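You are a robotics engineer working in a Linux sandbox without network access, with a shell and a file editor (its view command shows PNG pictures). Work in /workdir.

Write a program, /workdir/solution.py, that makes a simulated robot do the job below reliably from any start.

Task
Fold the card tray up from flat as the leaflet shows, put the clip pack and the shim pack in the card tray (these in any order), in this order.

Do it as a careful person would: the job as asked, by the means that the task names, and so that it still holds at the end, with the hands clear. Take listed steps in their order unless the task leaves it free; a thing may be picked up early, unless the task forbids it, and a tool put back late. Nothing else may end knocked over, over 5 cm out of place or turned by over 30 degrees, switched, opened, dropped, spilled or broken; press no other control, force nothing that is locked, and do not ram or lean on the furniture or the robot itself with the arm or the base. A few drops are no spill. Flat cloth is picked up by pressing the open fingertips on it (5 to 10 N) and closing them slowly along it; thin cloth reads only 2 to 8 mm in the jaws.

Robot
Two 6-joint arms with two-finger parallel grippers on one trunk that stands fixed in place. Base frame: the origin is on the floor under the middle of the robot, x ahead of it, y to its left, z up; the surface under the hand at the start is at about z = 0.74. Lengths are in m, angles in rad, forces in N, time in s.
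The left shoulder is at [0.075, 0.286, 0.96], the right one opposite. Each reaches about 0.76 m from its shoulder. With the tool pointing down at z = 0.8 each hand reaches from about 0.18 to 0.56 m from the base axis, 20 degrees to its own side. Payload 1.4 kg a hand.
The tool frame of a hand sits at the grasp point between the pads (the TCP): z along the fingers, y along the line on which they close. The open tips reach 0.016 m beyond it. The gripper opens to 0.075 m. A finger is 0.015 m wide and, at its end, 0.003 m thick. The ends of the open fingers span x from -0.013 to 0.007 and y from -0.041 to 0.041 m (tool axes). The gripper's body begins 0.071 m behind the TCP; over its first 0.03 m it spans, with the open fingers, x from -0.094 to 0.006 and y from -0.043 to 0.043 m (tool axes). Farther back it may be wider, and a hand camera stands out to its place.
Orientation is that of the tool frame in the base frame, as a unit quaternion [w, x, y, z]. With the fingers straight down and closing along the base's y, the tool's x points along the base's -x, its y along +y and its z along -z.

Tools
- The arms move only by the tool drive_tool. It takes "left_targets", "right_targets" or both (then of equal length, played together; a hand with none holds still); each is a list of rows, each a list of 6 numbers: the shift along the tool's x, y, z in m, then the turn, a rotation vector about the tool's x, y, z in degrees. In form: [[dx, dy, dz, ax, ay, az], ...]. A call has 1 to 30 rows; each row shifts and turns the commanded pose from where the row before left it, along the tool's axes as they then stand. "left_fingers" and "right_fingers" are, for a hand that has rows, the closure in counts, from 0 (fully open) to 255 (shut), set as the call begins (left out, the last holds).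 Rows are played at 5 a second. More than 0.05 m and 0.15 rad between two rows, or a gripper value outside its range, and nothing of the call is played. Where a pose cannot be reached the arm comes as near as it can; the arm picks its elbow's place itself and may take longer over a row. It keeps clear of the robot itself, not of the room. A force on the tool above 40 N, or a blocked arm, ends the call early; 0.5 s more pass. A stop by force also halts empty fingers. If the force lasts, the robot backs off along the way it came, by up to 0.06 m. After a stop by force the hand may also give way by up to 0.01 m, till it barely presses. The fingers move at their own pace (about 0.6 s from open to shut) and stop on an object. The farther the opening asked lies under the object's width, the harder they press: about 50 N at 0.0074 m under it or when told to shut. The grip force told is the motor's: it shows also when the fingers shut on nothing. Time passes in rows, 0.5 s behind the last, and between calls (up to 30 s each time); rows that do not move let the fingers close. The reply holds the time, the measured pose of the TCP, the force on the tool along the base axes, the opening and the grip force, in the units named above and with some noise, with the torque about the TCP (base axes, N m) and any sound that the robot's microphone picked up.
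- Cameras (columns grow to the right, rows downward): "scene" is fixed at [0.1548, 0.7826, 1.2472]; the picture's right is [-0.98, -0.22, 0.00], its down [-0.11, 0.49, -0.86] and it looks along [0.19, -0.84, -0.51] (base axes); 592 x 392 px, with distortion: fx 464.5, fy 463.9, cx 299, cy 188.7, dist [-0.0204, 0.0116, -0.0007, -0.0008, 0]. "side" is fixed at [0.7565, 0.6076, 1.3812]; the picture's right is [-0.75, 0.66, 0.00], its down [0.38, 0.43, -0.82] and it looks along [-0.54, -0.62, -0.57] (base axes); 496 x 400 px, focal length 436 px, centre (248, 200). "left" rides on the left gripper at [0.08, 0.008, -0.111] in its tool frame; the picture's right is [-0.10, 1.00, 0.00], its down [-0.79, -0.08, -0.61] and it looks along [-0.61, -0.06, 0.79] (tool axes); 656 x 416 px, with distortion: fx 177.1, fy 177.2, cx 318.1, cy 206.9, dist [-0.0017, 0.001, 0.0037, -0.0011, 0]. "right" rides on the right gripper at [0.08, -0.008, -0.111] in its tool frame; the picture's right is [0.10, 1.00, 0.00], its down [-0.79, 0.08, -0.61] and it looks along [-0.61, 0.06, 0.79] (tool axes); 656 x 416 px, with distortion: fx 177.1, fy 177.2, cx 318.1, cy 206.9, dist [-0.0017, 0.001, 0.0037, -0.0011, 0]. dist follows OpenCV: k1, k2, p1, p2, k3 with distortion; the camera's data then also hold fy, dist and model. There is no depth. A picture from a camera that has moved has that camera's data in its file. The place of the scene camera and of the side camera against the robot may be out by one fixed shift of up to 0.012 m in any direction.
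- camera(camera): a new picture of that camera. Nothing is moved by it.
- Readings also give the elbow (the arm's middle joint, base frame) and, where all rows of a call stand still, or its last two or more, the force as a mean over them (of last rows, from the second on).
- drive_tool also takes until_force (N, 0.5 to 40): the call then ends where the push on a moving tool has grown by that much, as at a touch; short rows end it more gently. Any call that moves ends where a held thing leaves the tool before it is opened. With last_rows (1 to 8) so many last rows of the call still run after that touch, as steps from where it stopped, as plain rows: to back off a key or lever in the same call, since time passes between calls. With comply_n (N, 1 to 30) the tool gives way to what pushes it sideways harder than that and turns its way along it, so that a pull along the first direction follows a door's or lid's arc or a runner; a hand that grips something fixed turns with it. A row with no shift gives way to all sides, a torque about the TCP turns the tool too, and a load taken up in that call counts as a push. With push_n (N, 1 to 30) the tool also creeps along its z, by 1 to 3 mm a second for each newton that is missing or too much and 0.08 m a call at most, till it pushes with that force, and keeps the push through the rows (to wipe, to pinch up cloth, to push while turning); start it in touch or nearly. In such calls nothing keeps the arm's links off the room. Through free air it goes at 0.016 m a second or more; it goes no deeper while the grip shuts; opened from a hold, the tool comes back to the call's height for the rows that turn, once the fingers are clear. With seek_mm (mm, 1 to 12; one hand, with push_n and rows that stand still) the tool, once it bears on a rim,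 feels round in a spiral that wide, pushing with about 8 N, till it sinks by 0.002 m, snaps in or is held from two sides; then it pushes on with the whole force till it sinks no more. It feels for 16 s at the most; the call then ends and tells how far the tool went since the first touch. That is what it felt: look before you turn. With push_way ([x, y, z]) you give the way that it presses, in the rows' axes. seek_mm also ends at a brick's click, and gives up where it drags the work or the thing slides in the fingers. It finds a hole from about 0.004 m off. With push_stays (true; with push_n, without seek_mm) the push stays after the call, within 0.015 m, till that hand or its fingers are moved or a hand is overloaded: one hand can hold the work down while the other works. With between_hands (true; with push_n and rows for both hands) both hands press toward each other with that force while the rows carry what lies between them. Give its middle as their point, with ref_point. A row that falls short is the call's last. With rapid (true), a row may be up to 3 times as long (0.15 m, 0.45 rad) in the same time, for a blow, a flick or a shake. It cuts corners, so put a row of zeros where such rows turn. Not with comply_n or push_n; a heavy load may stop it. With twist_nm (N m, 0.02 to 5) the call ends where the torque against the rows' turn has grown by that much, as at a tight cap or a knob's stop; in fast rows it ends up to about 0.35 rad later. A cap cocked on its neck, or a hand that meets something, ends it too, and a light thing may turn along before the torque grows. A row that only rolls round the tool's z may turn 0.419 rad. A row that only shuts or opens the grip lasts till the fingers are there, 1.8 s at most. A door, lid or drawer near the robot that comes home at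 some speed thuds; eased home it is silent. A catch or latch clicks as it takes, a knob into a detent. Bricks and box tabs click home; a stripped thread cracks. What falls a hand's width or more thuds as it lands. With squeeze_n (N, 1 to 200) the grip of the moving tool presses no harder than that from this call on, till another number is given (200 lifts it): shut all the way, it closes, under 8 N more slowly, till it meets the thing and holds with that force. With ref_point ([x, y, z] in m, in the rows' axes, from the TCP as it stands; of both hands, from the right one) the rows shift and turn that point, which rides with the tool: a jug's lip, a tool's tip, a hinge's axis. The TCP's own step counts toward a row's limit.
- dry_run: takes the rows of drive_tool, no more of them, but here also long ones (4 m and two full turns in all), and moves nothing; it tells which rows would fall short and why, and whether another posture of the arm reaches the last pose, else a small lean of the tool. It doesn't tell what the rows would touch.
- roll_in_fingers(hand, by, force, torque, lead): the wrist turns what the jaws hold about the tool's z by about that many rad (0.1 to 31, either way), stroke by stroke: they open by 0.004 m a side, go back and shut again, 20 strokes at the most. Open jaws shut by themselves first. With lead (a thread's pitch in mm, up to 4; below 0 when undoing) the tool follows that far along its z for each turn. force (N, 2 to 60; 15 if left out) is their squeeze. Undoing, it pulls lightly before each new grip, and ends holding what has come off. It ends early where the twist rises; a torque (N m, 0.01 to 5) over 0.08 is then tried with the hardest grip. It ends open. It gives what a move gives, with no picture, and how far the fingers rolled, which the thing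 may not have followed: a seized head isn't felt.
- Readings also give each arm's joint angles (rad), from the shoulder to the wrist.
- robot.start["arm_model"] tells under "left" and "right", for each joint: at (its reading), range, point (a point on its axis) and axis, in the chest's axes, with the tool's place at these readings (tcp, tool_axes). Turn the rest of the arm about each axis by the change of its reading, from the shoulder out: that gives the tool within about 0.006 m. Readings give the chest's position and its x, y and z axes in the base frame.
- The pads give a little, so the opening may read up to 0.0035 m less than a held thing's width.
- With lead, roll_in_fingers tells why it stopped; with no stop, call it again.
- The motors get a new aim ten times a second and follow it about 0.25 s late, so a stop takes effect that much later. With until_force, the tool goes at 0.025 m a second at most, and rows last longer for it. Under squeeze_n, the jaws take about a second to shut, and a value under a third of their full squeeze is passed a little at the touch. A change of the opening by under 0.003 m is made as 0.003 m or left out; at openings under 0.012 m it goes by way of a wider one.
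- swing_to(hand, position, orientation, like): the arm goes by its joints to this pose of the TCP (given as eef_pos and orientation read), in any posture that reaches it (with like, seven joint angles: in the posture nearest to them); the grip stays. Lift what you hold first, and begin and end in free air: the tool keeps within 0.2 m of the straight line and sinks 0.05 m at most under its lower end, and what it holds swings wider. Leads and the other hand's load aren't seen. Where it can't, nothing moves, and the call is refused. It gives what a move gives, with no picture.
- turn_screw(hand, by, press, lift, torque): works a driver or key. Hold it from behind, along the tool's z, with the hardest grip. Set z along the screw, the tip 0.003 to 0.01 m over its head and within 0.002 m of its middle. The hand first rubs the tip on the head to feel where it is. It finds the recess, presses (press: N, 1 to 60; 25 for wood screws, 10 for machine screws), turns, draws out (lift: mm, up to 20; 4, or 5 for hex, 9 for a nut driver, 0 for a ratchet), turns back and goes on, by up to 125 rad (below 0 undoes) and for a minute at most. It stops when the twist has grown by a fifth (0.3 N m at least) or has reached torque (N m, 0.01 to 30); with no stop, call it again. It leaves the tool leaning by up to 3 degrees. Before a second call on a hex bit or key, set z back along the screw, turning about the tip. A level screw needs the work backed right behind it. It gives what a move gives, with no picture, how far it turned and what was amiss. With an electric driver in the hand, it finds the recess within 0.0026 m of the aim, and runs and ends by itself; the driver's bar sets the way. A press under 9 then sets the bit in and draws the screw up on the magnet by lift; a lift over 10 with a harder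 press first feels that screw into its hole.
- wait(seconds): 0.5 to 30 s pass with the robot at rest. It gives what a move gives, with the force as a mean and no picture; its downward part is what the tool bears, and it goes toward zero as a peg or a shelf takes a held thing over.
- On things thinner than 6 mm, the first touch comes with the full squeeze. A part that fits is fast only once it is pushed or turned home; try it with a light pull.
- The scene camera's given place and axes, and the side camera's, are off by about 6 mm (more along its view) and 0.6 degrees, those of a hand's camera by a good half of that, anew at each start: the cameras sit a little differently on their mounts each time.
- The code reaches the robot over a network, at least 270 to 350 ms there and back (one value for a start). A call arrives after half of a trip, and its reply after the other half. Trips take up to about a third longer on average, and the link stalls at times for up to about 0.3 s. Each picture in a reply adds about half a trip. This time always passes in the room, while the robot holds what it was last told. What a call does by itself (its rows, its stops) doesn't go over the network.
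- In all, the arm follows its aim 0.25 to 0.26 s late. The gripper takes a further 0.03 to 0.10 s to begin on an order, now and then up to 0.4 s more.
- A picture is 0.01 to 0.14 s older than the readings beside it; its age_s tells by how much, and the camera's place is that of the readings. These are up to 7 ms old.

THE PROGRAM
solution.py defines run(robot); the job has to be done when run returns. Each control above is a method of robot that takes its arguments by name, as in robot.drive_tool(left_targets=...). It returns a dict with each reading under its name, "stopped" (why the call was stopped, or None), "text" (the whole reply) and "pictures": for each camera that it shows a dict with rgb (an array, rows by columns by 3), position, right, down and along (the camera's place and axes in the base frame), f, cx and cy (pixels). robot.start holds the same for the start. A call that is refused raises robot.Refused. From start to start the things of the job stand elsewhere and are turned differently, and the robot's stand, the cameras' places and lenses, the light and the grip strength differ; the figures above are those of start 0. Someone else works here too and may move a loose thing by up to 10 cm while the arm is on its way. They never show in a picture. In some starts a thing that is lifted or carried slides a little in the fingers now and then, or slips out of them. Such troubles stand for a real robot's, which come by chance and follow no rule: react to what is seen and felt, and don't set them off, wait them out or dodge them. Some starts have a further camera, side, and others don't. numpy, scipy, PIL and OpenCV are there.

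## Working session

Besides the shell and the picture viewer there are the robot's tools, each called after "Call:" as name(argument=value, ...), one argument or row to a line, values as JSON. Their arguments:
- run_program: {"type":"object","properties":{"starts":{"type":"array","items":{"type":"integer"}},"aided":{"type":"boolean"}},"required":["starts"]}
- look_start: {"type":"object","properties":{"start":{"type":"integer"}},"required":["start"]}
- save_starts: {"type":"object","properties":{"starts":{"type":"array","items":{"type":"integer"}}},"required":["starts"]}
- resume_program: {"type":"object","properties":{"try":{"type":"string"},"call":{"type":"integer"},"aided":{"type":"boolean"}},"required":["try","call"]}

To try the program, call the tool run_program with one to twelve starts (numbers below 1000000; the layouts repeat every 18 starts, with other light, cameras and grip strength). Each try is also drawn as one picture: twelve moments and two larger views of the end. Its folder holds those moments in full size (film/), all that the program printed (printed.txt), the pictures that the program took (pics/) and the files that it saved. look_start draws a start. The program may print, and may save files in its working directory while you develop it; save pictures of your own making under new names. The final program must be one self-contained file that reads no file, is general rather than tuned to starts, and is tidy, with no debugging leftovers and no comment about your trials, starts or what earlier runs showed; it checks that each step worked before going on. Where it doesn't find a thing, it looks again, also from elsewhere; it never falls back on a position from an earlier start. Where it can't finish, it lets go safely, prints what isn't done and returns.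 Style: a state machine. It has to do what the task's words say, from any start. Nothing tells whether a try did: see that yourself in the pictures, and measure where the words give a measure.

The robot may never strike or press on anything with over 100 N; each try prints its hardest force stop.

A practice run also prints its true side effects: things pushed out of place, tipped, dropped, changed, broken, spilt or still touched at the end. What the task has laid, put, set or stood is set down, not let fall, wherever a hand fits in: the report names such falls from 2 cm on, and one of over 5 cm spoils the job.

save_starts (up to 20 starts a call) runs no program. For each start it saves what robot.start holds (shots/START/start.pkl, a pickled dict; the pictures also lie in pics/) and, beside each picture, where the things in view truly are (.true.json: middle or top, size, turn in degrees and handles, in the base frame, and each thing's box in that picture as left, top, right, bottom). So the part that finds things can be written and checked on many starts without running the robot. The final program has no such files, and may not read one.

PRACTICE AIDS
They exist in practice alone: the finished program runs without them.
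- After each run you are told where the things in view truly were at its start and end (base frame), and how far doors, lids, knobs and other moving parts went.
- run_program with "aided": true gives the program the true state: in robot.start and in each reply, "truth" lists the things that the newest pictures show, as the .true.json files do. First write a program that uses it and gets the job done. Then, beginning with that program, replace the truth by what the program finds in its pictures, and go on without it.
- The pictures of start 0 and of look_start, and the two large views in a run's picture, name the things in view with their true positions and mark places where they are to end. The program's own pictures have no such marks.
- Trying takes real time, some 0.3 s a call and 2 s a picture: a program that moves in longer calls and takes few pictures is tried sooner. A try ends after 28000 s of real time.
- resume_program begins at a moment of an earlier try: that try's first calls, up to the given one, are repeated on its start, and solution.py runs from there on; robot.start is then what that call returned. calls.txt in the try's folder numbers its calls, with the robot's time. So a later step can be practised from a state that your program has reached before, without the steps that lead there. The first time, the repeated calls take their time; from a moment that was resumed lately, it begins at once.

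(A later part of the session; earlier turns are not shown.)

```bash
cd /workdir; sed -n 620,1200p solution.py
```

```text
        """The tool's goal in the tray's frame."""
        return inv(self.tray) @ self.arms[hand].goal

    def loosen(self, by=0.03):
        """The tray may have moved by about this much."""
        self.spread[:3, :3] += np.diag([by, by, 6 * by]) ** 2

    def fuse(self, hand, seen, information):
        """Kalman update with the tray's pose as seen by this hand's camera; False if it cannot be right."""
        arm, n = self.arms[hand], len(ARM_SPREAD)
        first = 3 + n * HANDS.index(hand)
        columns = np.r_[0:3, first:first + n]
        strain = arm.strain()

        def moved(change):
            return pose(rot([0, 0, change[2]]) @ self.tray[:3, :3], self.tray[:3, 3] + [change[0], change[1], 0])

        def expect(change):
            return arm.mount @ inv(arm.flange(arm.q, arm.errors + change[3:], strain)) @ moved(change)

        self.spread[columns[3:], columns[3:]] += ARM_DRIFT ** 2
        noise = 6 * np.linalg.inv(information) + np.diag([0.0007] * 3 + [0.0035] * 3) ** 2
        change, J = np.zeros(len(self.spread)), np.zeros((6, len(self.spread)))
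        for _ in range(3):
            base = to_six(inv(seen) @ expect(change[columns]))
            J[:, columns] = np.array([to_six(inv(seen) @ expect(change[columns] + 1e-5 * unit)) - base
                                      for unit in np.eye(len(columns))]).T / 1e-5
            surprise = J @ change - base
            doubt = np.linalg.inv(J @ self.spread @ J.T + noise)
            gain = self.spread @ J.T @ doubt
            change = gain @ surprise
        if surprise @ doubt @ surprise > 30:
            return False
        self.spread = self.spread - gain @ J @ self.spread
        self.tray = moved(change)
        for i, name in enumerate(HANDS):
            self.arms[name].errors = self.arms[name].errors + change[3 + n * i:3 + n * (i + 1)]
        return True

    def move(self, ways, step=25, turn=0.1, gap=None, push=None, at=TIP, still=0, free=False, frame=None, **options):
        """Move hands through poses of the frame (the tray's by default), step mm a row.

        gap is the jaws' opening in mm, push the force at the tool's point `at` once it is there.
        With free, the move ends in free air and teaches the arm's lag.
        """
        frame = self.tray if frame is None else frame
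        paths = {}
        for hand, way in ways.items():
            arm = self.arms[hand]
            way = [frame @ T for T in np.reshape(way, (-1, 4, 4))]
            wrench = None
            if push is not None:
                force = frame[:3, :3] @ np.array(push[hand] if isinstance(push, dict) else push, float)
                wrench = np.r_[force, np.cross(way[-1][:3, :3] @ np.array(at), force)]
            path = arm.plan(interpolate(arm.goal, way, step / 1000, turn), wrench)
            paths[hand] = path + path[-1:] * (still + 2 * free)
        if gap is not None:
            options.update({hand + '_fingers': int(np.clip(255 * (1 - gap / OPEN), 0, 255)) for hand in ways})
            options.setdefault('squeeze_n', 200)
        idle = {hand: arm.command for hand, arm in self.arms.items() if hand not in ways}
        if self.play(paths, options) and idle:
            self.play({hand: interpolate(self.arms[hand].command, [T], 0.012, 0.04) for hand, T in idle.items()}, {})
        for hand in ways if free else ():
            self.arms[hand].learn_lag()

    def play(self, paths, options):
        """Play commanded poses, going on after a grip has lost its touch; True if that happened.

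        Every stop sets the commanded poses of both arms to the measured ones.
        """
        interrupted = False
        for _ in range(12):
            rows = {}
            for hand in paths:
                paths[hand] = interpolate(self.arms[hand].command, paths[hand], 0.049, 0.145)
            count = min(30, max(map(len, paths.values())))
            for hand, path in paths.items():
                arm = self.arms[hand]
                poses = [arm.command] + (path + path[-1:] * count)[:count]
                steps = [to_six(inv(a) @ b) for a, b in zip(poses, poses[1:])]
                rows[hand + '_targets'] = [np.r_[s[:3], np.degrees(s[3:])].tolist() for s in steps]
            try:
                reply = self.take(self.robot.drive_tool(**rows, **options))
            except self.robot.Refused as refusal:
                raise Trouble(str(refusal))
            stopped, short = reply['stopped'], 'out of reach' in reply['text']
            for hand, arm in self.arms.items():
                if stopped or (short and hand in paths):
                    arm.command = arm.reading
                elif hand in paths:
                    arm.command = paths[hand][min(count, len(paths[hand])) - 1]
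            if short or (stopped and 'held thing' not in stopped):
                raise Trouble(stopped or 'out of reach')
            if stopped:
                interrupted, words = True, stopped.split()
                count = int(words[words.index('row') + 1]) - 1 if 'row' in words else count - 1
            if all(len(path) <= count for path in paths.values()):
                break
            paths = {hand: path[min(count, len(path) - 1):] for hand, path in paths.items()}
        return interrupted


# ---------------------------------------------------------------- keeping track of the tray

SIGHT = 0.55
BASE_GRID = grid(62, 104, 1)
BASE_PATCH = np.s_[260 - 104:260 + 105, 150 - 62:150 + 63]


def ink(card, size):
    """Thin marks on the card, and where there is card around them."""
    ground = cv2.morphologyEx(card, cv2.MORPH_CLOSE, disc(size))
    return ground - card, cv2.erode(cv2.morphologyEx(card, cv2.MORPH_CLOSE, disc(size + 2)), disc(3)) > 0.6


class Likeness:
    """How badly a model of the tray explains a picture, which should show its panels as evenly lit card."""

    def __init__(self, view, step=2):
        self.view, self.step = view, step
        every = np.s_[::step, ::step]
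        self.used = ((view.clear > 0) & (view.coloured() == 0))[every]
        self.doubt = (1 - 2 * np.clip(1.6 * blur(view.card, 0.35 * step) - 0.3, 0, 1))[every][self.used]
        self.light = blur(view.light, 0.35 * step)[every][self.used]

    def misfit(self, parts, T):
        """parts are the slabs of the tray, T is its pose in the camera's frame."""
        eye = inv(T)[:3, 3]
        parts = sorted(parts, key=lambda part: (part[:, 2].max() > 0.005, -np.linalg.norm(part.mean(0) - eye)))
        pixels = (self.view.project(apply(T, np.vstack(parts))) * 16 / self.step).astype(np.int32)
        labels = np.zeros(self.used.shape, np.uint8)
        for label, corners in enumerate(np.split(pixels, np.cumsum([len(part) for part in parts])[:-1]), 1):
            cv2.fillConvexPoly(labels, cv2.convexHull(corners), label, shift=4)
        labels = labels[self.used]
        covered = np.flatnonzero(labels)
        labels, light = labels[covered], self.light[covered]
        shade = np.bincount(labels, light) / np.maximum(np.bincount(labels), 1)
        self.agreement = -self.doubt[covered].sum() / max(len(covered), 50)
        return self.doubt[covered].sum() + 0.7 * np.minimum(4 * (light - shade[labels]) ** 2, 1).sum()


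class Eyes:
    """Keeps track of the tray: its pose, its folds and the print on its base."""

    def __init__(self, rig):
        self.rig = rig
        self.blank = draw_blank()
        self.print_sum, self.print_weight = 1e-3 * self.blank[BASE_PATCH], 1e-3
        self.angles = dict(FLAT)
        self.loaded = False

    def flat(self):
        return max(self.angles.values()) < 4

    def find(self, views):
        """Search the whole bench for the flat blank."""
        bench = flat_pose(0.42, 0, 0)
        share, found = find_blank([(view, inv(view.pose) @ bench) for view in views], self.blank,
                                  (420, 650), np.arange(-90, 90, 4))
        if share > 0.3:
            self.rig.tray = bench @ found
            self.rig.loosen()
        return share > 0.3

    def look(self, hand, view=None):
        """Measure the tray's pose in a picture of this hand's camera; False if it is not seen there."""
        view = view or self.rig.view(hand)
        self.rig.arms[hand].sight_fingers(view)
        expected = inv(view.pose) @ self.rig.tray
        for wide in (False, True):
            T, information = (self.by_outline if self.flat() else self.by_print)(view, expected, wide)
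            for _ in range(0 if T is None else 2):
                if self.rig.fuse(hand, T, information):
                    view.pose, view.tray = self.rig.camera_pose(hand), T
                    if self.flat():
                        self.learn_print(view)
                    return True
                self.rig.loosen(0.1)
        return False

    def by_outline(self, view, T, wide):
        if wide:
            T = T @ find_blank([(view, T)], self.blank, (300, 400), np.arange(-32, 33, 4))[1]
        T, quality, information = align(view, T, self.blank, [12, 12, 8, 8, 5, 5, 3, 2, 1.5, 1])
        return (T, information) if quality > 0.8 and np.linalg.norm(T[:3, 3]) < SIGHT else (None, None)

    def learn_print(self, view):
        seen, clear = view.sample(view.tray, BASE_GRID, np.clip(view.card, -0.3, 1.3), view.clear)
        eye = inv(view.tray)[:3, 3]
        sharpness = (0.15 * eye[2] / ((BASE_GRID - eye) ** 2).sum(-1)) ** 3
        weight = (sharpness * (clear > 0.99) * ink(seen, 11)[1]).astype(np.float32)
        if (weight > 0).mean() > 0.3:
            self.print_sum = self.print_sum + weight * seen / np.median(seen[weight > 0])
            self.print_weight = self.print_weight + weight
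            self.blank[BASE_PATCH] = self.print_sum / self.print_weight

    def by_shape(self, view, T):
        """Slide and turn the model of the folded tray to where it suits the picture; None if nowhere."""
        parts, coarse, fine = slabs(self.angles), Likeness(view, 4), Likeness(view)

        def misfit(p, likeness):
            return likeness.misfit(parts, T @ flat_pose(p[0] / 1000, p[1] / 1000, p[2], 0))

        tries = sorted(itertools.product(range(-120, 121, 30), range(-120, 121, 30), range(-45, 46, 15)),
                       key=lambda p: misfit(p, coarse))
        best = min((minimize(misfit, p, args=(fine,), method='Nelder-Mead',
                             options=dict(initial_simplex=p + np.eye(4, 3) * (12, 12, 6), xatol=0.5, fatol=3))
                    for p in tries[:3] + [(0, 0, 0)]), key=lambda found: found.fun)
        misfit(best.x, fine)
        return T @ flat_pose(*best.x / (1000, 1000, 1), 0) if fine.agreement > 0.6 else None

    def by_print(self, view, T, wide):
        if wide:
            T = self.by_shape(view, T)
            if T is None:
                return None, None
        rough, step = T, 2
        seen, clear = view.sample(T, grid(62 + 40, 104 + 40, step), np.clip(blur(view.card, 0.7), -0.3, 1.6), view.clear)
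        marks, on_card = ink(seen, 7)
        marks = np.minimum(marks, 0.6) * on_card * (clear > 0.99)
        wanted = ink(shrink(self.blank[BASE_PATCH], step), 7)[0]
        T = T @ match(marks - blur(marks, 4), wanted - blur(wanted, 4), np.arange(-16, 17, 2), step)[1]
        seen, clear = view.sample(T, BASE_GRID, view.card, view.clear * (1 - view.coloured()))
        mask = self.open_floor(T) * ink(seen, 11)[1] * (clear > 0.99)
        T, quality, information = align(view, T, self.blank[BASE_PATCH], [2, 2, 1.5, 1, 1], mask, (0.01, 0.04))
        if quality > 0.7 and mask.mean() > 0.12:
            return T, information
        if wide and self.loaded:
            return rough, np.diag(np.array([0.006, 0.006, 0.05, 0.2, 0.2, 0.04]) ** -2)
        return None, None

    def open_floor(self, T):
        """The part of the base that no raised panel hides from the camera."""
        eye = inv(T)[:3, 3]
        mask = np.ones(BASE_GRID.shape[:2], np.uint8)
        for name, corners in panels(self.angles).items():
            if name != 'base' and corners[:, 2].max() < eye[2] - 0.01:
                shadow = eye + (corners - eye) * eye[2] / (eye[2] - corners[:, 2:])
                cv2.fillPoly(mask, [np.round((shadow - BASE_GRID[0, 0])[:, :2] * 1000).astype(np.int32)], 0)
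        return cv2.erode(mask, disc(7))

    def measure(self, views):
        """Fit the folds' angles to pictures in which the tray's pose is known."""
        likenesses, belief = [Likeness(view) for view in views], dict(self.angles)

        def misfit(angles):
            parts = slabs(angles)
            return (sum(likeness.misfit(parts, likeness.view.tray) for likeness in likenesses)
                    + 0.05 * sum(abs(angles[key] - belief[key]) for key in FOLDS))

        def choose(keys, options):
            candidates = [{**self.angles, **dict(zip(keys, option))} for option in options]
            self.angles.update(min([self.angles] + candidates, key=misfit))

        for side in (NEAR, FAR):
            choose([('wall', side), ('ear', side, 1), ('ear', side, -1)],
                   [(wall, 0, 0) for wall in range(0, 97, 6)]
                   + list(itertools.product(range(66, 97, 8), (0, 40, 78), (0, 40, 78))))
        for end in (1, -1):
            choose([(part, end) for part in FLAP], FLAP_SHAPES)
        for step in (8, 4, 2, 1):
            for key in FOLDS:
                choose([key], [(max(0, self.angles[key] + change),) for change in (-step, step)])


# ---------------------------------------------------------------- keeping track of the packs

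COMPASS = np.array([(cosd(a), sind(a)) for a in range(0, 360, 12)]).T
UNIT_BOX = np.array(list(itertools.product((-0.5, 0.5), (-0.5, 0.5), (0, 1))))


class Pack:
    """A small carton. Its frame lies under its middle, with X along it; the jaws take it across."""

    def __init__(self, name, size, warmth):
        self.name, self.warmth = name, warmth
        self.shapes = [np.array(size), np.array(size)[[0, 2, 1]]]
        self.size, self.pose, self.laid = self.shapes[0], None, None
        self.fetched = self.boxed_in = False

    def confirm(self, tray):
        """Whether the pack is seen about where it was laid in the tray; that place is then taken as its pose."""
        if self.laid is None or self.pose is None:
            return False
        off = inv(tray @ self.laid) @ self.pose
        if np.linalg.norm(off[:2, 3]) > 0.028 or abs(wrap(yaw_of(off))) > 25:
            return False
        self.pose = tray @ self.laid
        return True

    def opening(self):
        """How wide the jaws stand as they come down over the pack."""
        return self.size[1] + 12 if self.boxed_in else OPEN

    def outline(self, at, margin=0):
        """Points round the pack, halfway up, if it lay at this pose."""
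        corners = np.array([(1, 1, 1), (1, -1, 1), (-1, -1, 1), (-1, 1, 1)]) * (self.size / 2 + (margin, margin, 0))
        return apply(at, np.vstack(np.linspace(corners, np.roll(corners, 1, 0), 12)) / 1000)

    def blobs(self, view):
        """Outlines of the largest patches that have this pack's colour."""
        warm, greenish = blur(view.warm, 0.7), blur(view.greenish, 0.7)
        vivid = greenish > 0.25
        sure = vivid & (warm > self.warmth[0]) & (warm < self.warmth[1])
        sure = cv2.morphologyEx(sure.astype(np.uint8), cv2.MORPH_OPEN, np.ones((3, 3))) > 0
        light = np.exp(blur(view.light, 0.7))
        tint = greenish * light
        tinted = (tint > 0.45 * cv2.dilate(tint, disc(5))) & (tint > 0.085 * np.maximum(light, view.white))
        count, labels = cv2.connectedComponents(cv2.dilate((tinted | sure).astype(np.uint8), disc(3)))
        votes = np.bincount(labels[sure], minlength=count)
        votes[votes < 0.6 * np.bincount(labels[vivid], minlength=count)] = 0
        largest = [label for label in np.argsort(-votes)[:3] if votes[label] > 25]
        found = [np.argwhere((labels == label) & tinted)[:, ::-1] for label in largest]
        return [cv2.convexHull(np.ascontiguousarray(pixels, np.int32))[:, 0] for pixels in found if len(pixels) > 40]

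    def fit(self, view, outline):
        """The box that best has this outline, as (misfit, pose, size); covered parts may stick out of it."""
        centre = view.on_plane(outline.mean(0), TABLE + 0.012)
        if centre is None or not (-0.1 < centre[0] < 0.9 and abs(centre[1]) < 0.85):
            return np.inf, None, None
        reach = outline @ COMPASS
        beyond = (outline[reach.argmax(0)] + 3 * COMPASS.T).astype(np.float32)[None]
        bare = cv2.remap(((view.clear > 0) & (view.card < 0.5)).astype(np.float32), beyond, None, cv2.INTER_NEAREST)[0]
        scale = 0.5 + 0.012 * np.sqrt(cv2.contourArea(outline))
        eye = inv(view.pose)

        def misfit(p, size):
            box = apply(eye @ flat_pose(p[0], p[1], p[2], p[3]), UNIT_BOX * size / 1000)
            over = ((view.project(box) @ COMPASS).max(0) - reach.max(0) - 0.3) / scale
            return np.r_[np.where(over > 0, 0.1 + 0.9 * bare, 1) * over, np.full(4, (p[3] - TABLE) / 0.004)]

        fits = [(least_squares(misfit, [*centre[:2], yaw, TABLE], x_scale=[0.01, 0.01, 10, 0.01], args=(size,),
                               loss='soft_l1', max_nfev=20), size)
                for size in self.shapes for yaw in (0, 60, 120)]
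        found, size = min(fits, key=lambda fit: fit[0].cost + fit[1][2] / 4)
        doubt = 15 * (1 - bare.mean()) + 20 * np.linalg.norm(centre - view.pose[:3, 3])
        return found.cost + doubt, flat_pose(*found.x), size

    def find(self, views):
        """Take the pack's pose from the picture that shows it best; False if none does."""
        fits = [self.fit(view, outline) for view in views for outline in self.blobs(view)]
        misfit, found, size = min(fits, key=lambda fit: fit[0], default=(np.inf, None, None))
        if misfit > 50:
            return False
        if self.pose is not None and abs(wrap(yaw_of(found) - yaw_of(self.pose), 360)) > 90:
            found = found @ pose(Rz(180))
        self.pose, self.size = found, size
        return True


def the_packs():
    return [Pack('clip pack', (85, 52, 26), (-0.5, 0.35)), Pack('shim pack', (75, 55, 22), (0.55, 9))]


class Bench:
    """A map of the bench top: how far each place lies inside the sharp edges that most pictures show round it."""
    FRAME, HALF, STEP = flat_pose(0.35, 0, 0, TABLE), (400, 750), 5

    def __init__(self, views, tray):
        points = grid(*self.HALF, self.STEP)
        rough, known = 0, 0
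        for view in views:
            card = (blur(view.card, 1) > 0.4) & (np.exp(view.light) > 0.4 * view.white)
            lying = cv2.dilate(np.maximum(view.coloured(), card), disc(17))
            clear = cv2.erode(np.maximum(view.clear, lying), disc(19))
            edges = (np.hypot(*np.gradient(blur(view.light, 1.3) - blur(view.light, 3.5))) > 0.009) * (lying == 0) * clear
            edges, clear = view.sample(inv(view.pose) @ self.FRAME, points, edges, clear)
            distance = np.linalg.norm(apply(self.FRAME, points) - view.pose[:3, 3], axis=-1)
            weight = (clear > 0.99) * np.clip((0.7 - distance) / 0.3, 0, 1)
            rough, known = rough + weight * cv2.dilate(edges, disc(5)), known + weight
        _, labels, stats, _ = cv2.connectedComponentsWithStats((rough > 0.45 * known - 0.1).astype(np.uint8))
        free = ((labels == 0) | (stats[labels, cv2.CC_STAT_AREA] < 250)).astype(np.uint8)
        labels = cv2.connectedComponents(cv2.erode(free, disc(11)))[1]
        under = labels[self.cells(apply(tray, grid(120, 220, 20)))]
        top = cv2.dilate((labels == np.bincount(under[under > 0], minlength=2).argmax()).astype(np.uint8), disc(11))
        self.room = self.STEP * np.subtract(*(cv2.distanceTransform(part, cv2.DIST_L2, 3) for part in (top, 1 - top)))

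    def cells(self, points):
        cells = np.clip(1000 * apply(inv(self.FRAME), points)[..., :2] + self.HALF, 0, 2 * np.array(self.HALF))
        return tuple(np.moveaxis(np.round(cells / self.STEP).astype(int), -1, 0)[::-1])

    def room_at(self, points):
        """The distance (mm) of points from the bench top's edge, below 0 for those beyond it."""
        return self.room[self.cells(points)]

    def least_room(self, T, points):
        return self.room_at(apply(T, np.array(points) / 1000)).min()

    def best_pose(self, wish, points, inertia=0):
        """A pose shifted and turned from the one wished only as far as it takes to give these points (mm) room."""
        def cost(T):
            change = abs(yaw_of(T) - yaw_of(wish)) + 100 * abs(T[1, 3] - wish[1, 3]) + inertia * (T is not wish)
            return change + np.maximum(0, 45 - self.room_at(apply(T, np.array(points) / 1000))).sum()
        others = [flat_pose(wish[0, 3], y, yaw) for y in np.arange(-0.02, 0.065, 0.01) for yaw in (0, 7, -7)]
        return min([wish] + others, key=cost)

    def leads(self, start, end):
        """Whether a pack can slide from the place start to the place end."""
        way = np.linspace(start, end, 60)
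        return self.room_at(end) > 45 and self.room_at(way).min() >= min(30, self.room_at(start) - 5)


# ---------------------------------------------------------------- what the hands do

BASE = pose()
HOVER = 86
# The share of a pressing fingertip's way that the card follows.
DRAG_SHARE = 0.8
REST = {hand: tool((310, s * 300, 900), -s * 20) for hand, s in SIGN.items()}


class Crease:
    """Poses of a hand whose jaws close across a crease, given by its inner fingertip.

    out runs outwards from the crease and up from the base (mm); tilt raises the outer finger.
    """

    def __init__(self, outwards, point, yaw, leans):
        self.frame = pose(Rz(outwards), np.array(point) / 1000)
        self.yaw, self.leans = yaw, leans

    @classmethod
    def of_wall(cls, hand, side, along, leans):
        s = SIGN[hand]
        return cls(90 - 90 * side, (side * WALL_CREASE, s * along, 0), -90 * s * side, -s * side * np.array(leans))

    @classmethod
    def of_end(cls, hand):
        s = SIGN[hand]
        return cls(90 * s, (-10, 0, 0), -90 * s, (0, 0))

    def finger(self, gap):
        return np.array((0.004, np.sign(self.yaw) * gap / 2000, TIP[2]))

    def pose(self, out, up, tilt, gap):
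        lean = np.interp(tilt, (0, 42), self.leans)
        return self.frame @ tool((out, 0, up), self.yaw, lean, -tilt, self.finger(gap))

    def where(self, T, gap):
        return 1000 * apply(inv(self.frame) @ T, self.finger(gap))[[0, 2]]


class Hands:
    """The single moves of the job. Each begins and ends with the hands above the tray."""

    def __init__(self, rig, eyes):
        self.rig, self.eyes = rig, eyes

    def gap(self, hand):
        return self.rig.arms[hand].gap

    def rest(self, *hands):
        ways = {hand: REST[hand] for hand in hands if not np.allclose(self.rig.arms[hand].goal, REST[hand])}
        if ways:
            self.rig.move(ways, 40, 0.13, frame=BASE, free=True)
        for hand in ways:
            if self.rig.arms[hand].astray():
                self.rig.swing(hand, REST[hand])

    def withdraw(self, hand):
        """Let go of the card, and go straight up and to rest from wherever the hand has got to."""
        rig, arm = self.rig, self.rig.arms[hand]
        arm.relax()
        height = 1000 * (TABLE - apply(arm.goal, TIP)[2]) + 100
        with contextlib.suppress(Trouble):
            rig.move({hand: arm.goal}, frame=BASE, gap=max(arm.gap + 12, 40), still=3)
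            rig.move({hand: raised(arm.goal, max(height, 10))}, 15, frame=BASE)
        rig.swing(hand, REST[hand])

    def hover(self, hand, T, gap):
        """Go to a pose above the tray, and see that the tray is still there."""
        rig = self.rig
        rig.move({hand: T}, 35, 0.13, gap=gap, free=True)
        before = rig.tray
        self.eyes.look(hand)
        moved = to_six(inv(before) @ rig.tray)
        if np.linalg.norm(moved[:3]) > 0.03 or abs(moved[5]) > 0.2:
            raise Trouble('the tray has moved')
        rig.move({hand: T}, free=True)

    def reach(self, hand, crease, out, up, tilt, width, press=None, finger=None, **options):
        """Put the inner fingertip of jaws that are `width` apart at a place by the crease."""
        self.rig.move({hand: crease.pose(out, up, tilt, width)}, push=None if press is None else (0, 0, -press),
                      at=crease.finger(width if finger is None else finger), **options)

    def hold(self, hand, x, y, ry=-10, brace=0):
        """Press the base onto the table with the closed fingers."""
        T = tool((x, SIGN[hand] * y, -1), 0, -SIGN[hand] * 15, ry)
        self.hover(hand, raised(T, HOVER), 0)
        self.rig.move({hand: raised(T, 10)}, 20, free=True)
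        self.rig.move({hand: T}, 3, push=(0, 0, -4))
        self.rig.move({hand: T}, push=(brace, 0, -18), still=1)
        self.rig.loosen(0.005)

    @contextlib.contextmanager
    def holding(self, hand, *place):
        """Hold the tray down with this hand while the other one works."""
        self.rest(OTHER[hand])
        self.hold(hand, *place)
        yield
        self.rest(OTHER[hand])
        self.lift(hand)

    def lift(self, hand, height=HOVER, gap=None):
        T = self.rig.aimed(hand)
        self.rig.move({hand: raised(T, 4)}, 1, push=(0, 0, 0))
        self.rig.move({hand: raised(T, height)}, 20, gap=gap)

    def drag(self, target):
        """Slide the tray towards the target with a closed finger of each hand pressed on it."""
        rig = self.rig
        way = to_six(inv(rig.tray) @ target) / DRAG_SHARE
        way = from_six(way / max(1, np.linalg.norm(way[:3]) / 0.15, abs(way[5]) / 0.45))
        touch = self.drag_points(way)
        before = rig.tray
        rig.move({hand: raised(T, HOVER) for hand, T in touch.items()}, 35, 0.13, gap=0, free=True)
        for hand in HANDS:
            self.eyes.look(hand)
        if np.linalg.norm(rig.tray[:3, 3] - before[:3, 3]) > 0.025:
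            return
        rig.move({hand: raised(T, 12) for hand, T in touch.items()}, 15, free=True)
        rig.move(touch, 3, push=(0, 0, -6), still=1)
        start = [apply(rig.arms[hand].now(), TIP) for hand in HANDS]
        shifts = {hand: apply(way @ T, TIP) - apply(T, TIP) for hand, T in touch.items()}
        pulls = {hand: 3 * shift / max(np.linalg.norm(shift), 0.006) - (0, 0, 6) for hand, shift in shifts.items()}
        touch = {hand: way @ T for hand, T in touch.items()}
        rig.move(touch, 10, 0.05, push=pulls, still=2)
        end = [apply(rig.arms[hand].now(), TIP) for hand in HANDS]
        rig.move(touch, push=(0, 0, -5), still=1)
        rig.move({hand: raised(T, 12) for hand, T in touch.items()}, 4, push=(0, 0, 0))
        rig.move({hand: raised(T, HOVER) for hand, T in touch.items()}, 20, free=True)
        start, end = (flat_pose(*(a + b)[:2] / 2, np.degrees(np.arctan2(*(a - b)[1::-1]))) for a, b in (start, end))
        rig.tray = rig.tray @ from_six(DRAG_SHARE * to_six(inv(rig.tray) @ end @ inv(start) @ rig.tray))
        rig.loosen()
        for hand in HANDS:
            self.eyes.look(hand)

    def drag_points(self, way):
        """For each hand, a pose on the card that it can follow all the way."""
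        rig = self.rig
        if self.eyes.flat():
            options = list(itertools.product((130, 70, 10), (-10, -25, 0, -38), (0, -50, 50, -100, 100), (0, 45, 80)))
        else:
            options = list(itertools.product((190, 60), (-10, -20, -30), (-15, -30), (0,)))
        good = {hand: [] for hand in HANDS}
        for y, ry, x, yaw in options:
            for hand, s in SIGN.items():
                if y > OUTER_CREASE and sum(self.eyes.angles[part, s] for part in FLAP) > 8:
                    continue
                T = tool((x, s * y, -1), -s * yaw, -s * 15, ry)
                if rig.arms[hand].fits(*[rig.tray @ A @ raised(T, z) for A in (BASE, way) for z in (0, HOVER)]):
                    good[hand].append(T)
                    for other in good[OTHER[hand]]:
                        if apart(T, other) > 0.04:
                            return {hand: T, OTHER[hand]: other}
        raise Trouble('the tray is out of reach')

    def calibrate(self, hand):
        """Look at the blank from poses like those of the work to come."""
        s = SIGN[hand]
        for x, y, z, yaw, lean, ry in ((-10, 200, 55, 0, 45, 0), (-10, 190, 35, 0, 0, 0), (0, 140, 50, 90, 35, 0),
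                                       (-90, 70, 35, 90, 10, 0), (80, 70, 40, 90, 20, -15),
                                       (-15, 50, 40, 0, 15, -15), (0, 50, 70, 10, 5, 0)):
            T = tool((x, s * y, z), -s * yaw, -s * lean, ry)
            if self.rig.arms[hand].fits(self.rig.tray @ T):
                self.rig.move({hand: T}, 35, 0.13, gap=OPEN, free=True)
                self.eyes.look(hand)
        self.rest(hand)

    def pinch_wall(self, hand, side, tilts):
        """Press beside the crease with one finger and tip the flat wall up by its edge with the other."""
        rig, crease = self.rig, Crease.of_wall(hand, side, 70, (10, 0) if side == FAR else (10, 30))
        self.hover(hand, crease.pose(-7, HOVER, 8, OPEN), OPEN)
        self.hover(hand, crease.pose(-7, 40, 0, OPEN), OPEN)
        rig.move({hand: crease.pose(-7, 9, -3, OPEN)}, 15, free=True)
        self.reach(hand, crease, -7, -1, -3, OPEN, 4, 0, step=3)
        self.reach(hand, crease, -7, -1, -3, OPEN, 24, 30, still=1)
        self.reach(hand, crease, -7, -1, -3, OPEN, gap=0, squeeze_n=18, still=1)
        out, tilt = min(0, 60 - self.gap(hand)), 0
        for step in tilts:
            if self.gap(hand) < 52:
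```

```bash
cd /workdir; sed -n 1200,1560p solution.py
```

```text
            if self.gap(hand) < 52:
                break
            out, tilt = min(0, 60 - self.gap(hand)), step
            self.reach(hand, crease, out, -1, tilt, self.gap(hand) + 2, np.interp(tilt, (15, 42), (24, 17)),
                       turn=0.04, gap=0, squeeze_n=18 + tilt / 100)
        if self.gap(hand) < 52:
            return self.lift(hand, gap=OPEN)
        rig.wait(6)
        self.reach(hand, crease, out, 1, tilt, self.gap(hand) + 2, 0, gap=OPEN, still=2)
        rig.move({hand: [crease.pose(out - 6, up, max(8, 0.6 * tilt), OPEN) for up in (30, HOVER)]}, 15)

    def raise_wall(self, hand, side, start, top):
        """Push a slanting wall up by its edge and far down into the tray, so that it springs back to upright."""
        rig, crease, radius = self.rig, Crease.of_wall(hand, side, 62, (22, 22)), 46
        low = max(0, WALL_HEIGHT * sind(start) - 28)

        def stage(angle, clear=0):
            up = np.interp(angle, (start, 50, 90), (low + 1, max(low + 1, 24), 38)) if start < 50 else 36
            tilt, gap = np.interp(angle, (60, 90, 115, 150), (0, 14, 14, 0)), np.interp(angle, (50, 90), (OPEN, 40))
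            out = WALL_HEIGHT * cosd(angle) + 1.5 + (WALL_HEIGHT * sind(angle) - up) * sind(tilt)
            if angle > 100:
                out, up = radius * cosd(angle) + 1.5, radius * sind(angle) - 1.5 * cosd(angle) - 1.5
            return crease.pose(out + clear, up, tilt, -gap), gap

        def force(angle):
            size = min(10 * (angle - max(start, angle / 2)), 620) / (radius if angle > 100 else WALL_HEIGHT)
            return np.array([-side * max(3, 0.6 * size * sind(angle)), 0, size * cosd(angle)])

        beside, gap = stage(start, 18)
        self.hover(hand, raised(beside, HOVER - low), gap)
        rig.move({hand: raised(beside, 10)}, 20, free=True)
        rig.move({hand: beside}, 3, still=1)
        for angle in [start] + [a for a in (35, 50, 70, 90, 115, top) if a > start + 5]:
            T, gap = stage(angle)
            rig.move({hand: T}, 5, 0.06, gap=gap, push=force(angle), at=crease.finger(-gap), still=1)
        rig.wait(3)
        rig.move({hand: stage(115)[0]}, 10, push=force(90))
        rig.move({hand: [crease.pose(out, up, 0, -gap) for out, up in ((8, 44), (24, 50), (26, HOVER))]}, 12,
                 push=(0, 0, 0))

    def fold_ear(self, hand, side):
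        """Sweep an ear round into the tray and pinch it back against its wall, so that it springs back to square."""
        rig, slant = self.rig, 14 if side == NEAR else 5

        def at(x, y, tilt=0, up=24, gap=OPEN):
            return Crease.of_wall(hand, side, y, (40, 40)).pose(x - WALL_CREASE, up, tilt, gap)

        rig.move({hand: at(112, 149, -slant, HOVER, 0)}, 35, 0.13, gap=0, free=True)
        rig.move({hand: at(112, 149, -slant, gap=0)}, 20, free=True)
        rig.move({hand: at(70, 150, -slant, gap=30)}, 12, gap=30)
        rig.move({hand: [at(42, 146, -slant), at(32, 137, -slant), at(29, 122, -slant / 2), at(29, 92), at(33, 70)]},
                 12, gap=OPEN, still=1)
        rig.move({hand: at(57, 70, gap=12)}, gap=12, squeeze_n=28, still=5)
        rig.move({hand: at(31, 70)}, gap=OPEN, still=2)
        rig.move({hand: [at(27, 88), at(24, 112), at(24, 130, 0, 50), at(25, 140, 0, HOVER)]}, 13, free=True)

    def pinch_flap(self, hand):
        """Tip the inner wall of a flat end flap up, enough for a finger to get under it."""
        rig, crease = self.rig, Crease.of_end(hand)
        self.hover(hand, crease.pose(INNER_CREASE - 3, 72, 0, OPEN), OPEN)
        rig.move({hand: crease.pose(INNER_CREASE - 3, 10, -3, OPEN)}, 20, free=True)
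        self.reach(hand, crease, INNER_CREASE - 3, -1, -3, OPEN, 3, 0, step=3)
        self.reach(hand, crease, INNER_CREASE - 26, -1, -3, OPEN, 3, 0, step=5, still=1)
        self.reach(hand, crease, INNER_CREASE - 18, -1, -3, OPEN, 24, 30, still=1)
        self.reach(hand, crease, INNER_CREASE - 18, -1, -3, OPEN, gap=0, squeeze_n=14, still=1)
        out = FLAP_END - 2 - self.gap(hand)
        for tilt in (9, 17, 26):
            self.reach(hand, crease, out, -1, tilt, self.gap(hand) + 2, np.interp(tilt, (15, 42), (24, 17)),
                       turn=0.04, gap=0, squeeze_n=14 + tilt / 100)
        rig.wait(4)
        held = self.gap(hand) > 40
        self.reach(hand, crease, out + 3, 1, 26, self.gap(hand) + 2, 0, gap=OPEN, still=2)
        rig.move({hand: [crease.pose(out + 6, 30, 15, OPEN), crease.pose(out + 10, 70, 0, OPEN)]}, 15, free=True)
        return held

    def raise_flap(self, hand, radius):
        """Slide one finger under the edge of the end flap and swing it up, radius mm from the flap's root."""
        rig, crease, gap = self.rig, Crease.of_end(hand), 50

        def at(out, up):
            return crease.pose(out, up, -47, -gap)

        rig.move({hand: at(259, 55)}, gap=gap, free=True)
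        rig.move({hand: at(256, 9)}, 15, free=True)
        rig.move({hand: at(252, -1)}, 4, push=(0, 0, -2), at=crease.finger(-gap))
        rig.move({hand: at(OUTER_CREASE + radius - 4, -1)}, 8, at=crease.finger(-gap))
        rig.move({hand: [at(OUTER_CREASE + radius * cosd(a), radius * sind(a)) for a in (10, 25, 45, 70)]}, 10,
                 push=(0, 0, 0))
        rig.move({hand: [at(190, 80), at(235, 80), at(250, 95)]}, 15, free=True)

    def roll(self, hand, *stages):
        """Stages of (out, up, lean, gap, pull inwards, press down) for the inner fingertip at an end."""
        crease = Crease.of_end(hand)
        for out, up, lean, gap, pull, press in stages:
            self.rig.move({hand: crease.pose(out, up, -lean, gap)}, 8, 0.06, gap=gap,
                          push=(0, -SIGN[hand] * pull, -press), at=crease.finger(gap), still=1)

    def grip_wall(self, hand, side, tilt):
        """Take a long wall between the jaws and stand it `tilt` past upright."""
        def at(x, z, ry=0):
            return tool((side * x, SIGN[hand] * 62, z), -SIGN[hand] * 90, -SIGN[hand] * 25, side * ry)

        self.rig.loosen(0.01)
        self.hover(hand, at(76, 90), 62)
        self.rig.move({hand: at(74, 24)}, free=True)
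        self.rig.move({hand: at(67.2 - 0.3 * tilt, 24, -tilt)}, gap=0, squeeze_n=60, still=3)

    def release_wall(self, hand):
        self.rig.move({hand: self.rig.aimed(hand)}, push=(0, 0, 0), gap=45, still=3)
        self.rig.move({hand: raised(self.rig.aimed(hand), 68)}, 20)

    def roll_end(self, hand, curled, held, clicks):
        """Roll the raised flap over the ears and press its tabs home, till so many clicks have been heard in all.

        The other hand, which holds the tray down at first, squares the long walls and keeps hold of one.
        """
        rig, other, crease = self.rig, OTHER[hand], Crease.of_end(hand)
        if curled:
            rig.move({hand: crease.pose(170, 110, -46, 60)}, gap=60, free=True)
            rig.move({hand: crease.pose(160, 76, -46, 60)}, 15, free=True)
            self.roll(hand, (110, 80, 46, 60, 0, 0), (82, 84, 46, 60, 3, 0), (68, 78, 36, 60, 4, 2),
                      (58, 66, 20, 60, 2, 5))
        else:
            rig.move({hand: crease.pose(250, 95, -46, 8)}, gap=8, free=True)
            rig.move({hand: [crease.pose(out, up, -46, 8) for out, up in ((254, 40), (242, 21), (218, 21))]}, 12,
                     free=True)
            self.roll(hand, (207, 45, 46, 16, 0, 0), (180, 67, 46, 30, 0, 0), (146, 78, 46, 30, 1, 0),
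                      (112, 86, 46, 30, 3, 0), (96, 85, 46, 30, 5, 2), (85, 79, 36, 36, 5, 6), (81, 73, 26, 40, 3, 8),
                      (60, 80, 25, 60, 3, 3))
        self.eyes.angles.update({('outer', SIGN[hand]): 92, ('top', SIGN[hand]): 45, ('inner', SIGN[hand]): 25})
        self.lift(other, 90)
        self.grip_wall(other, -held, 4)
        self.release_wall(other)
        self.grip_wall(other, held, -1)
        rig.move({other: rig.aimed(other)}, push=(0, 0, -10), still=2)
        self.roll(hand, (54, 62, 10, 60, 3, 5), (56, 45, 0, 57, 3, 6), (63, 31, 0, 49, 2, 6), (75, 24, 0, 36, 1, 6))
        for press in (12, 17):
            self.reach(hand, crease, 104, 19, 0, 0, 7, gap=0, step=12, still=4)
            self.reach(hand, crease, 101, 19, 0, 9, 5, 0, gap=0, squeeze_n=6, still=4)
            for up, force in ((16, press - 3), (12, press), (9, press + 2)):
                if rig.clicks < clicks:
                    self.reach(hand, crease, 101, up, 0, 9, force, 0, still=3)
            if rig.clicks >= clicks:
                break
        self.reach(hand, crease, 101, 16, 0, 9, 0, still=2)
        self.reach(hand, crease, 90, 16, 0, 30, gap=30, still=4)
        self.reach(hand, crease, 82, HOVER, 0, 46, gap=46, step=15)
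        self.release_wall(other)


# ---------------------------------------------------------------- moving the packs

GRIP_FORCE = 14
CARRY = 92
PADS = (0, 0, 0.008)


class Porter:
    """Plans and makes the moves of a pack. Its poses are in the robot's base frame."""

    def __init__(self, rig, eyes, packs):
        self.rig, self.eyes, self.packs = rig, eyes, packs
        self.bench = None
        self.carried = None

    def move(self, hand, T, *pace, **options):
        self.rig.move({hand: T}, *pace, frame=BASE, **options)

    def obstacles(self, pack):
        """The raised panels and the other pack, as boxes of (frame's inverse, low corner, high corner)."""
        boxes = [(inv(self.rig.tray), corners.min(0) - 0.004, corners.max(0) + 0.004)
                 for corners in panels(self.eyes.angles).values() if corners[:, 2].max() > 0.008]
        for other in self.packs:
            if other is not pack and other.pose is not None:
                boxes.append((inv(other.pose), *(UNIT_BOX[[0, -1]] * (other.size + 4) / 1000)))
        return boxes

    def clear(self, pack, points):
        return not any(inside(apply(T, points), low, high).any() for T, low, high in self.obstacles(pack))

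    def possible(self, hand, pack, T, gap):
        """Whether the hand can come down onto the pose T."""
        points = np.vstack([apply(raised(T, height), hand_points(gap)) for height in (0, 30)])
        return (points[:, 2].min() > TABLE - 0.012 and self.clear(pack, points)
                and self.rig.arms[hand].fits(raised(T, CARRY), T))

    def grips(self, pack, at):
        """Ways to take the pack if it lay at this pose, as (hand, the pack's pose, the tool's pose in it)."""
        for hand in sorted(HANDS, key=lambda hand: -SIGN[hand] * at[1, 3]):
            for lean, turn in itertools.product((20, 30, 40), (0, 180)):
                grip = tool((0, 0, pack.size[2] - 11), 0, 0, -lean, PADS)
                if self.possible(hand, pack, at @ pose(Rz(turn)) @ grip, pack.opening()):
                    yield hand, at @ pose(Rz(turn)), grip

    def tray_spots(self, hand, pack):
        """Places on the tray's floor for the pack, those at the hand's own end first."""
        s = SIGN[hand]
        for x, y in itertools.product((-6, 4, -16), (42, -42, 47, -47, 36, -36, 25, -25, 10, -10)):
            yield self.rig.tray @ pose(p=(x / 1000, s * y / 1000, 0))

    def bench_spots(self, hand, pack, wanted):
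        """Free places on the bench that pass the test `wanted`, those beside the hand first."""
        s, (x, _, z) = SIGN[hand], pack.pose[:3, 3]
        places = itertools.product(np.arange(min(x, 0.42), 0.64, 0.02), s * np.arange(0, 0.56, 0.02))
        for x, y in sorted(places, key=lambda p: np.hypot(p[0] - 0.42, p[1] - s * 0.4)):
            for turn in (0, 30, -30):
                spot = flat_pose(x, y, np.degrees(np.arctan2(y - s * 0.3, x - 0.06)) + turn, z)
                if wanted(spot) and self.bench.room_at(spot[:3, 3]) > 50:
                    yield spot

    def plan(self, pack, spots):
        """A grip, and one of spots(hand) where the pack can be set down with it; None if there is none."""
        for hand, at, grip in self.grips(pack, pack.pose):
            for spot in itertools.islice(spots(hand), 40):
                if (self.clear(pack, pack.outline(spot, 7))
                        and self.possible(hand, pack, spot @ grip, pack.size[1] + 12)):
                    pack.pose = at
                    return hand, grip, spot
        return None

    def approach(self, hand, pack, grip, gap):
        """Come down towards a pose in the pack's frame, seeing again and again where the pack is."""
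        for height in (CARRY, 45):
            before = pack.pose
            self.move(hand, raised(before @ grip, height), 35, 0.13, gap=gap, free=True)
            if not pack.find([self.rig.view(hand)]):
                pack.pose = None
                raise Trouble('the %s is not where it was' % pack.name)
            moved = to_six(inv(before) @ pack.pose)
            if np.linalg.norm(moved[:2]) > (0.06 if height == CARRY else 0.02) or abs(moved[5]) > 0.4:
                return False
            if not self.rig.arms[hand].fits(pack.pose @ grip):
                return False
        self.move(hand, raised(pack.pose @ grip, 32), 15, free=True)
        return True

    def check_hold(self, hand, pack):
        if abs(self.rig.arms[hand].gap - pack.size[1]) > 7:
            self.carried = None
            raise Trouble('the %s is not in the jaws' % pack.name)

    def take(self, hand, pack, grip):
        """Pick the pack up; False if it turns out to lie elsewhere."""
        if not self.approach(hand, pack, grip, pack.opening()):
            self.move(hand, raised(self.rig.arms[hand].goal, 50), 20)
            return False
        T = pack.pose @ grip
        self.move(hand, raised(T, 8), 8, free=True)
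        self.move(hand, T, 4)
        self.move(hand, T, gap=0, squeeze_n=GRIP_FORCE, still=6)
        self.check_hold(hand, pack)
        self.carried = hand, pack, T
        self.move(hand, raised(T, 15), 5, still=3)
        self.check_hold(hand, pack)
        return True

    def carry(self, hand, pack, T):
        """Bring the pack over the tray's rim to above the tool's pose T."""
        up = self.rig.arms[hand].goal.copy()
        up[2, 3] = T[2, 3] + CARRY / 1000
        self.move(hand, up, 18)
        self.check_hold(hand, pack)
        self.move(hand, raised(T, CARRY), 22, 0.1, free=True)
        self.check_hold(hand, pack)

    def set_down(self, hand, pack, T):
        """Lower the pack till it bears on something, and let go."""
        arm = self.rig.arms[hand]
        self.move(hand, raised(T, CARRY), free=True)
        self.move(hand, raised(T, 14), 12, still=2)
        if arm.now()[2, 3] > T[2, 3] + 0.026:
            raise Trouble('something is in the way of the %s' % pack.name)
        for height in range(8, -30, -6):
            before = arm.reading[2, 3]
            self.move(hand, raised(T, height), 3, still=2)
            if before - arm.reading[2, 3] < 0.003 and height < 8:
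                break
        else:
            self.check_hold(hand, pack)
            raise Trouble('nothing bears the %s' % pack.name)
        self.move(hand, raised(T, height + 1), gap=pack.size[1] + 13, still=4)
        self.carried = None
        self.move(hand, raised(T, 30), 6)
        self.move(hand, raised(T, CARRY), 20)

    def put_back(self):
        """Return a pack that is still in the jaws to where it was taken from."""
        if self.carried:
            hand, pack, T = self.carried
            self.carried = None
            self.rig.arms[hand].relax()
            with contextlib.suppress(Trouble):
                self.carry(hand, pack, T)
                self.set_down(hand, pack, T)

    def slide_ways(self, pack, lengths):
        """Free shifts of the pack: those after which it can be taken, then some that at least lead to the tray."""
        start, tray = pack.pose[:3, 3], self.rig.tray[:3, 3]
        ways = [length * np.array([cosd(a), sind(a), 0]) for length in lengths for a in range(0, 360, 20)]
        ways = [way for way in ways if (start + way)[0] >= min(start[0], tray[0])
                and self.bench.leads(start, start + way)
                and all(self.clear(pack, pack.outline(pose(p=share * way) @ pack.pose, 5)) for share in (0.5, 1))]
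        ways.sort(key=lambda way: np.linalg.norm(way) + 0.5 * np.linalg.norm(start + way - tray))
        for way in ways:
            if all(any(self.grips(pack, pose(p=share * way) @ pack.pose)) for share in (0.7, 1)):
                yield way
        yield from sorted(ways, key=lambda way: np.linalg.norm(start + way - tray))[:12]

    def plan_slide(self, pack, lengths):
        """A hand, its pose on top of the pack, and a shift that the hand can follow all the way."""
        start = pack.pose[:3, 3]
        hand = 'left' if start[1] > 0 else 'right'
        outwards = Rz(np.degrees(np.arctan2(start[1] - SIGN[hand] * 0.3, start[0] - 0.06)))
        for along in (0, 0.025, -0.025):
            spot = pose(outwards, apply(pack.pose, (along, 0, 0)))
            touches = [spot @ tool((0, 0, pack.size[2]), turn, 0, -lean)
                       for lean, turn in itertools.product((20, 35, 0, 50, -15), (0, 40, -40, 80, -80))]
            touches = [T for T in touches if self.possible(hand, pack, T, 0)]
            for way in self.slide_ways(pack, lengths) if touches else ():
                for T in touches:
                    if all(self.possible(hand, pack, pose(p=share * way) @ T, 0) for share in np.linspace(1, 0.1, 10)):
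                        return hand, inv(pack.pose) @ T, way
        raise Trouble('the %s is out of reach' % pack.name)

    def slide(self, pack, lengths):
        """Draw a pack that no hand can take to a better place, with the closed fingers pressed on its top."""
        hand, touch, way = self.plan_slide(pack, lengths)
        if self.approach(hand, pack, touch, 0):
            T = pack.pose @ touch
            self.move(hand, raised(T, 10), 10, free=True)
            self.move(hand, raised(T, -2), 3, push=(0, 0, -5), still=1)
            T = pose(p=way) @ T
            self.move(hand, raised(T, -2), 8, push=2 * way / np.linalg.norm(way) - (0, 0, 5), still=2)
            self.move(hand, raised(T, 10), 3, push=(0, 0, 0))
            self.move(hand, raised(T, CARRY), 20, free=True)
            pack.pose = pose(p=way) @ pack.pose
            pack.find([self.rig.view(hand)])
        else:
            self.move(hand, raised(self.rig.arms[hand].goal, 50), 20)


# ---------------------------------------------------------------- the job

# Poses (x, y, z, yaw, lean) of the left hand, mirrored for the right one.
SURVEY_POSES = ((330, 170, 935, 0, 0), (400, 200, 920, -25, 0), (380, 330, 925, -50, 20), (300, 330, 935, 35, 0))
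SEARCH_POSES = ((440, 220, 900, -50, 0), (400, 350, 900, 20, 0), (250, 450, 940, 70, 0))
# Room that the blank and the hands need round the tray, as boxes of (lowest X, highest X, half length).
WORK_ROOM = ((-145, 145, 185), (-85, 85, 255), (-35, 55, 310))
# Points round the tray that have to lie over free bench top, for the work on its walls (0) and on either end.
ELBOW_ROOM = {0: [(x, end * y, 0) for end in (1, -1) for x, y in ((-35, 70), (70, 290))],
              **{end: [(-10, end * 265, 0), (40, end * 385, 0)] for end in (1, -1)}}
EAR_SQUARE = 68
PATIENCE = dict(survey=8, search=6, inspect=90, decide=120, recover=14, centre=30, calibrate=3, park=5,
                tip_wall=9, raise_wall=6, fold_ears=5, lift_flap=7, roll_end=5, stow=10, slide=10, finish=3)


class Job:
    """The state machine. A state is a method's name and its arguments; the method gives the next state."""

    def __init__(self, robot):
        self.rig = Rig(robot)
```

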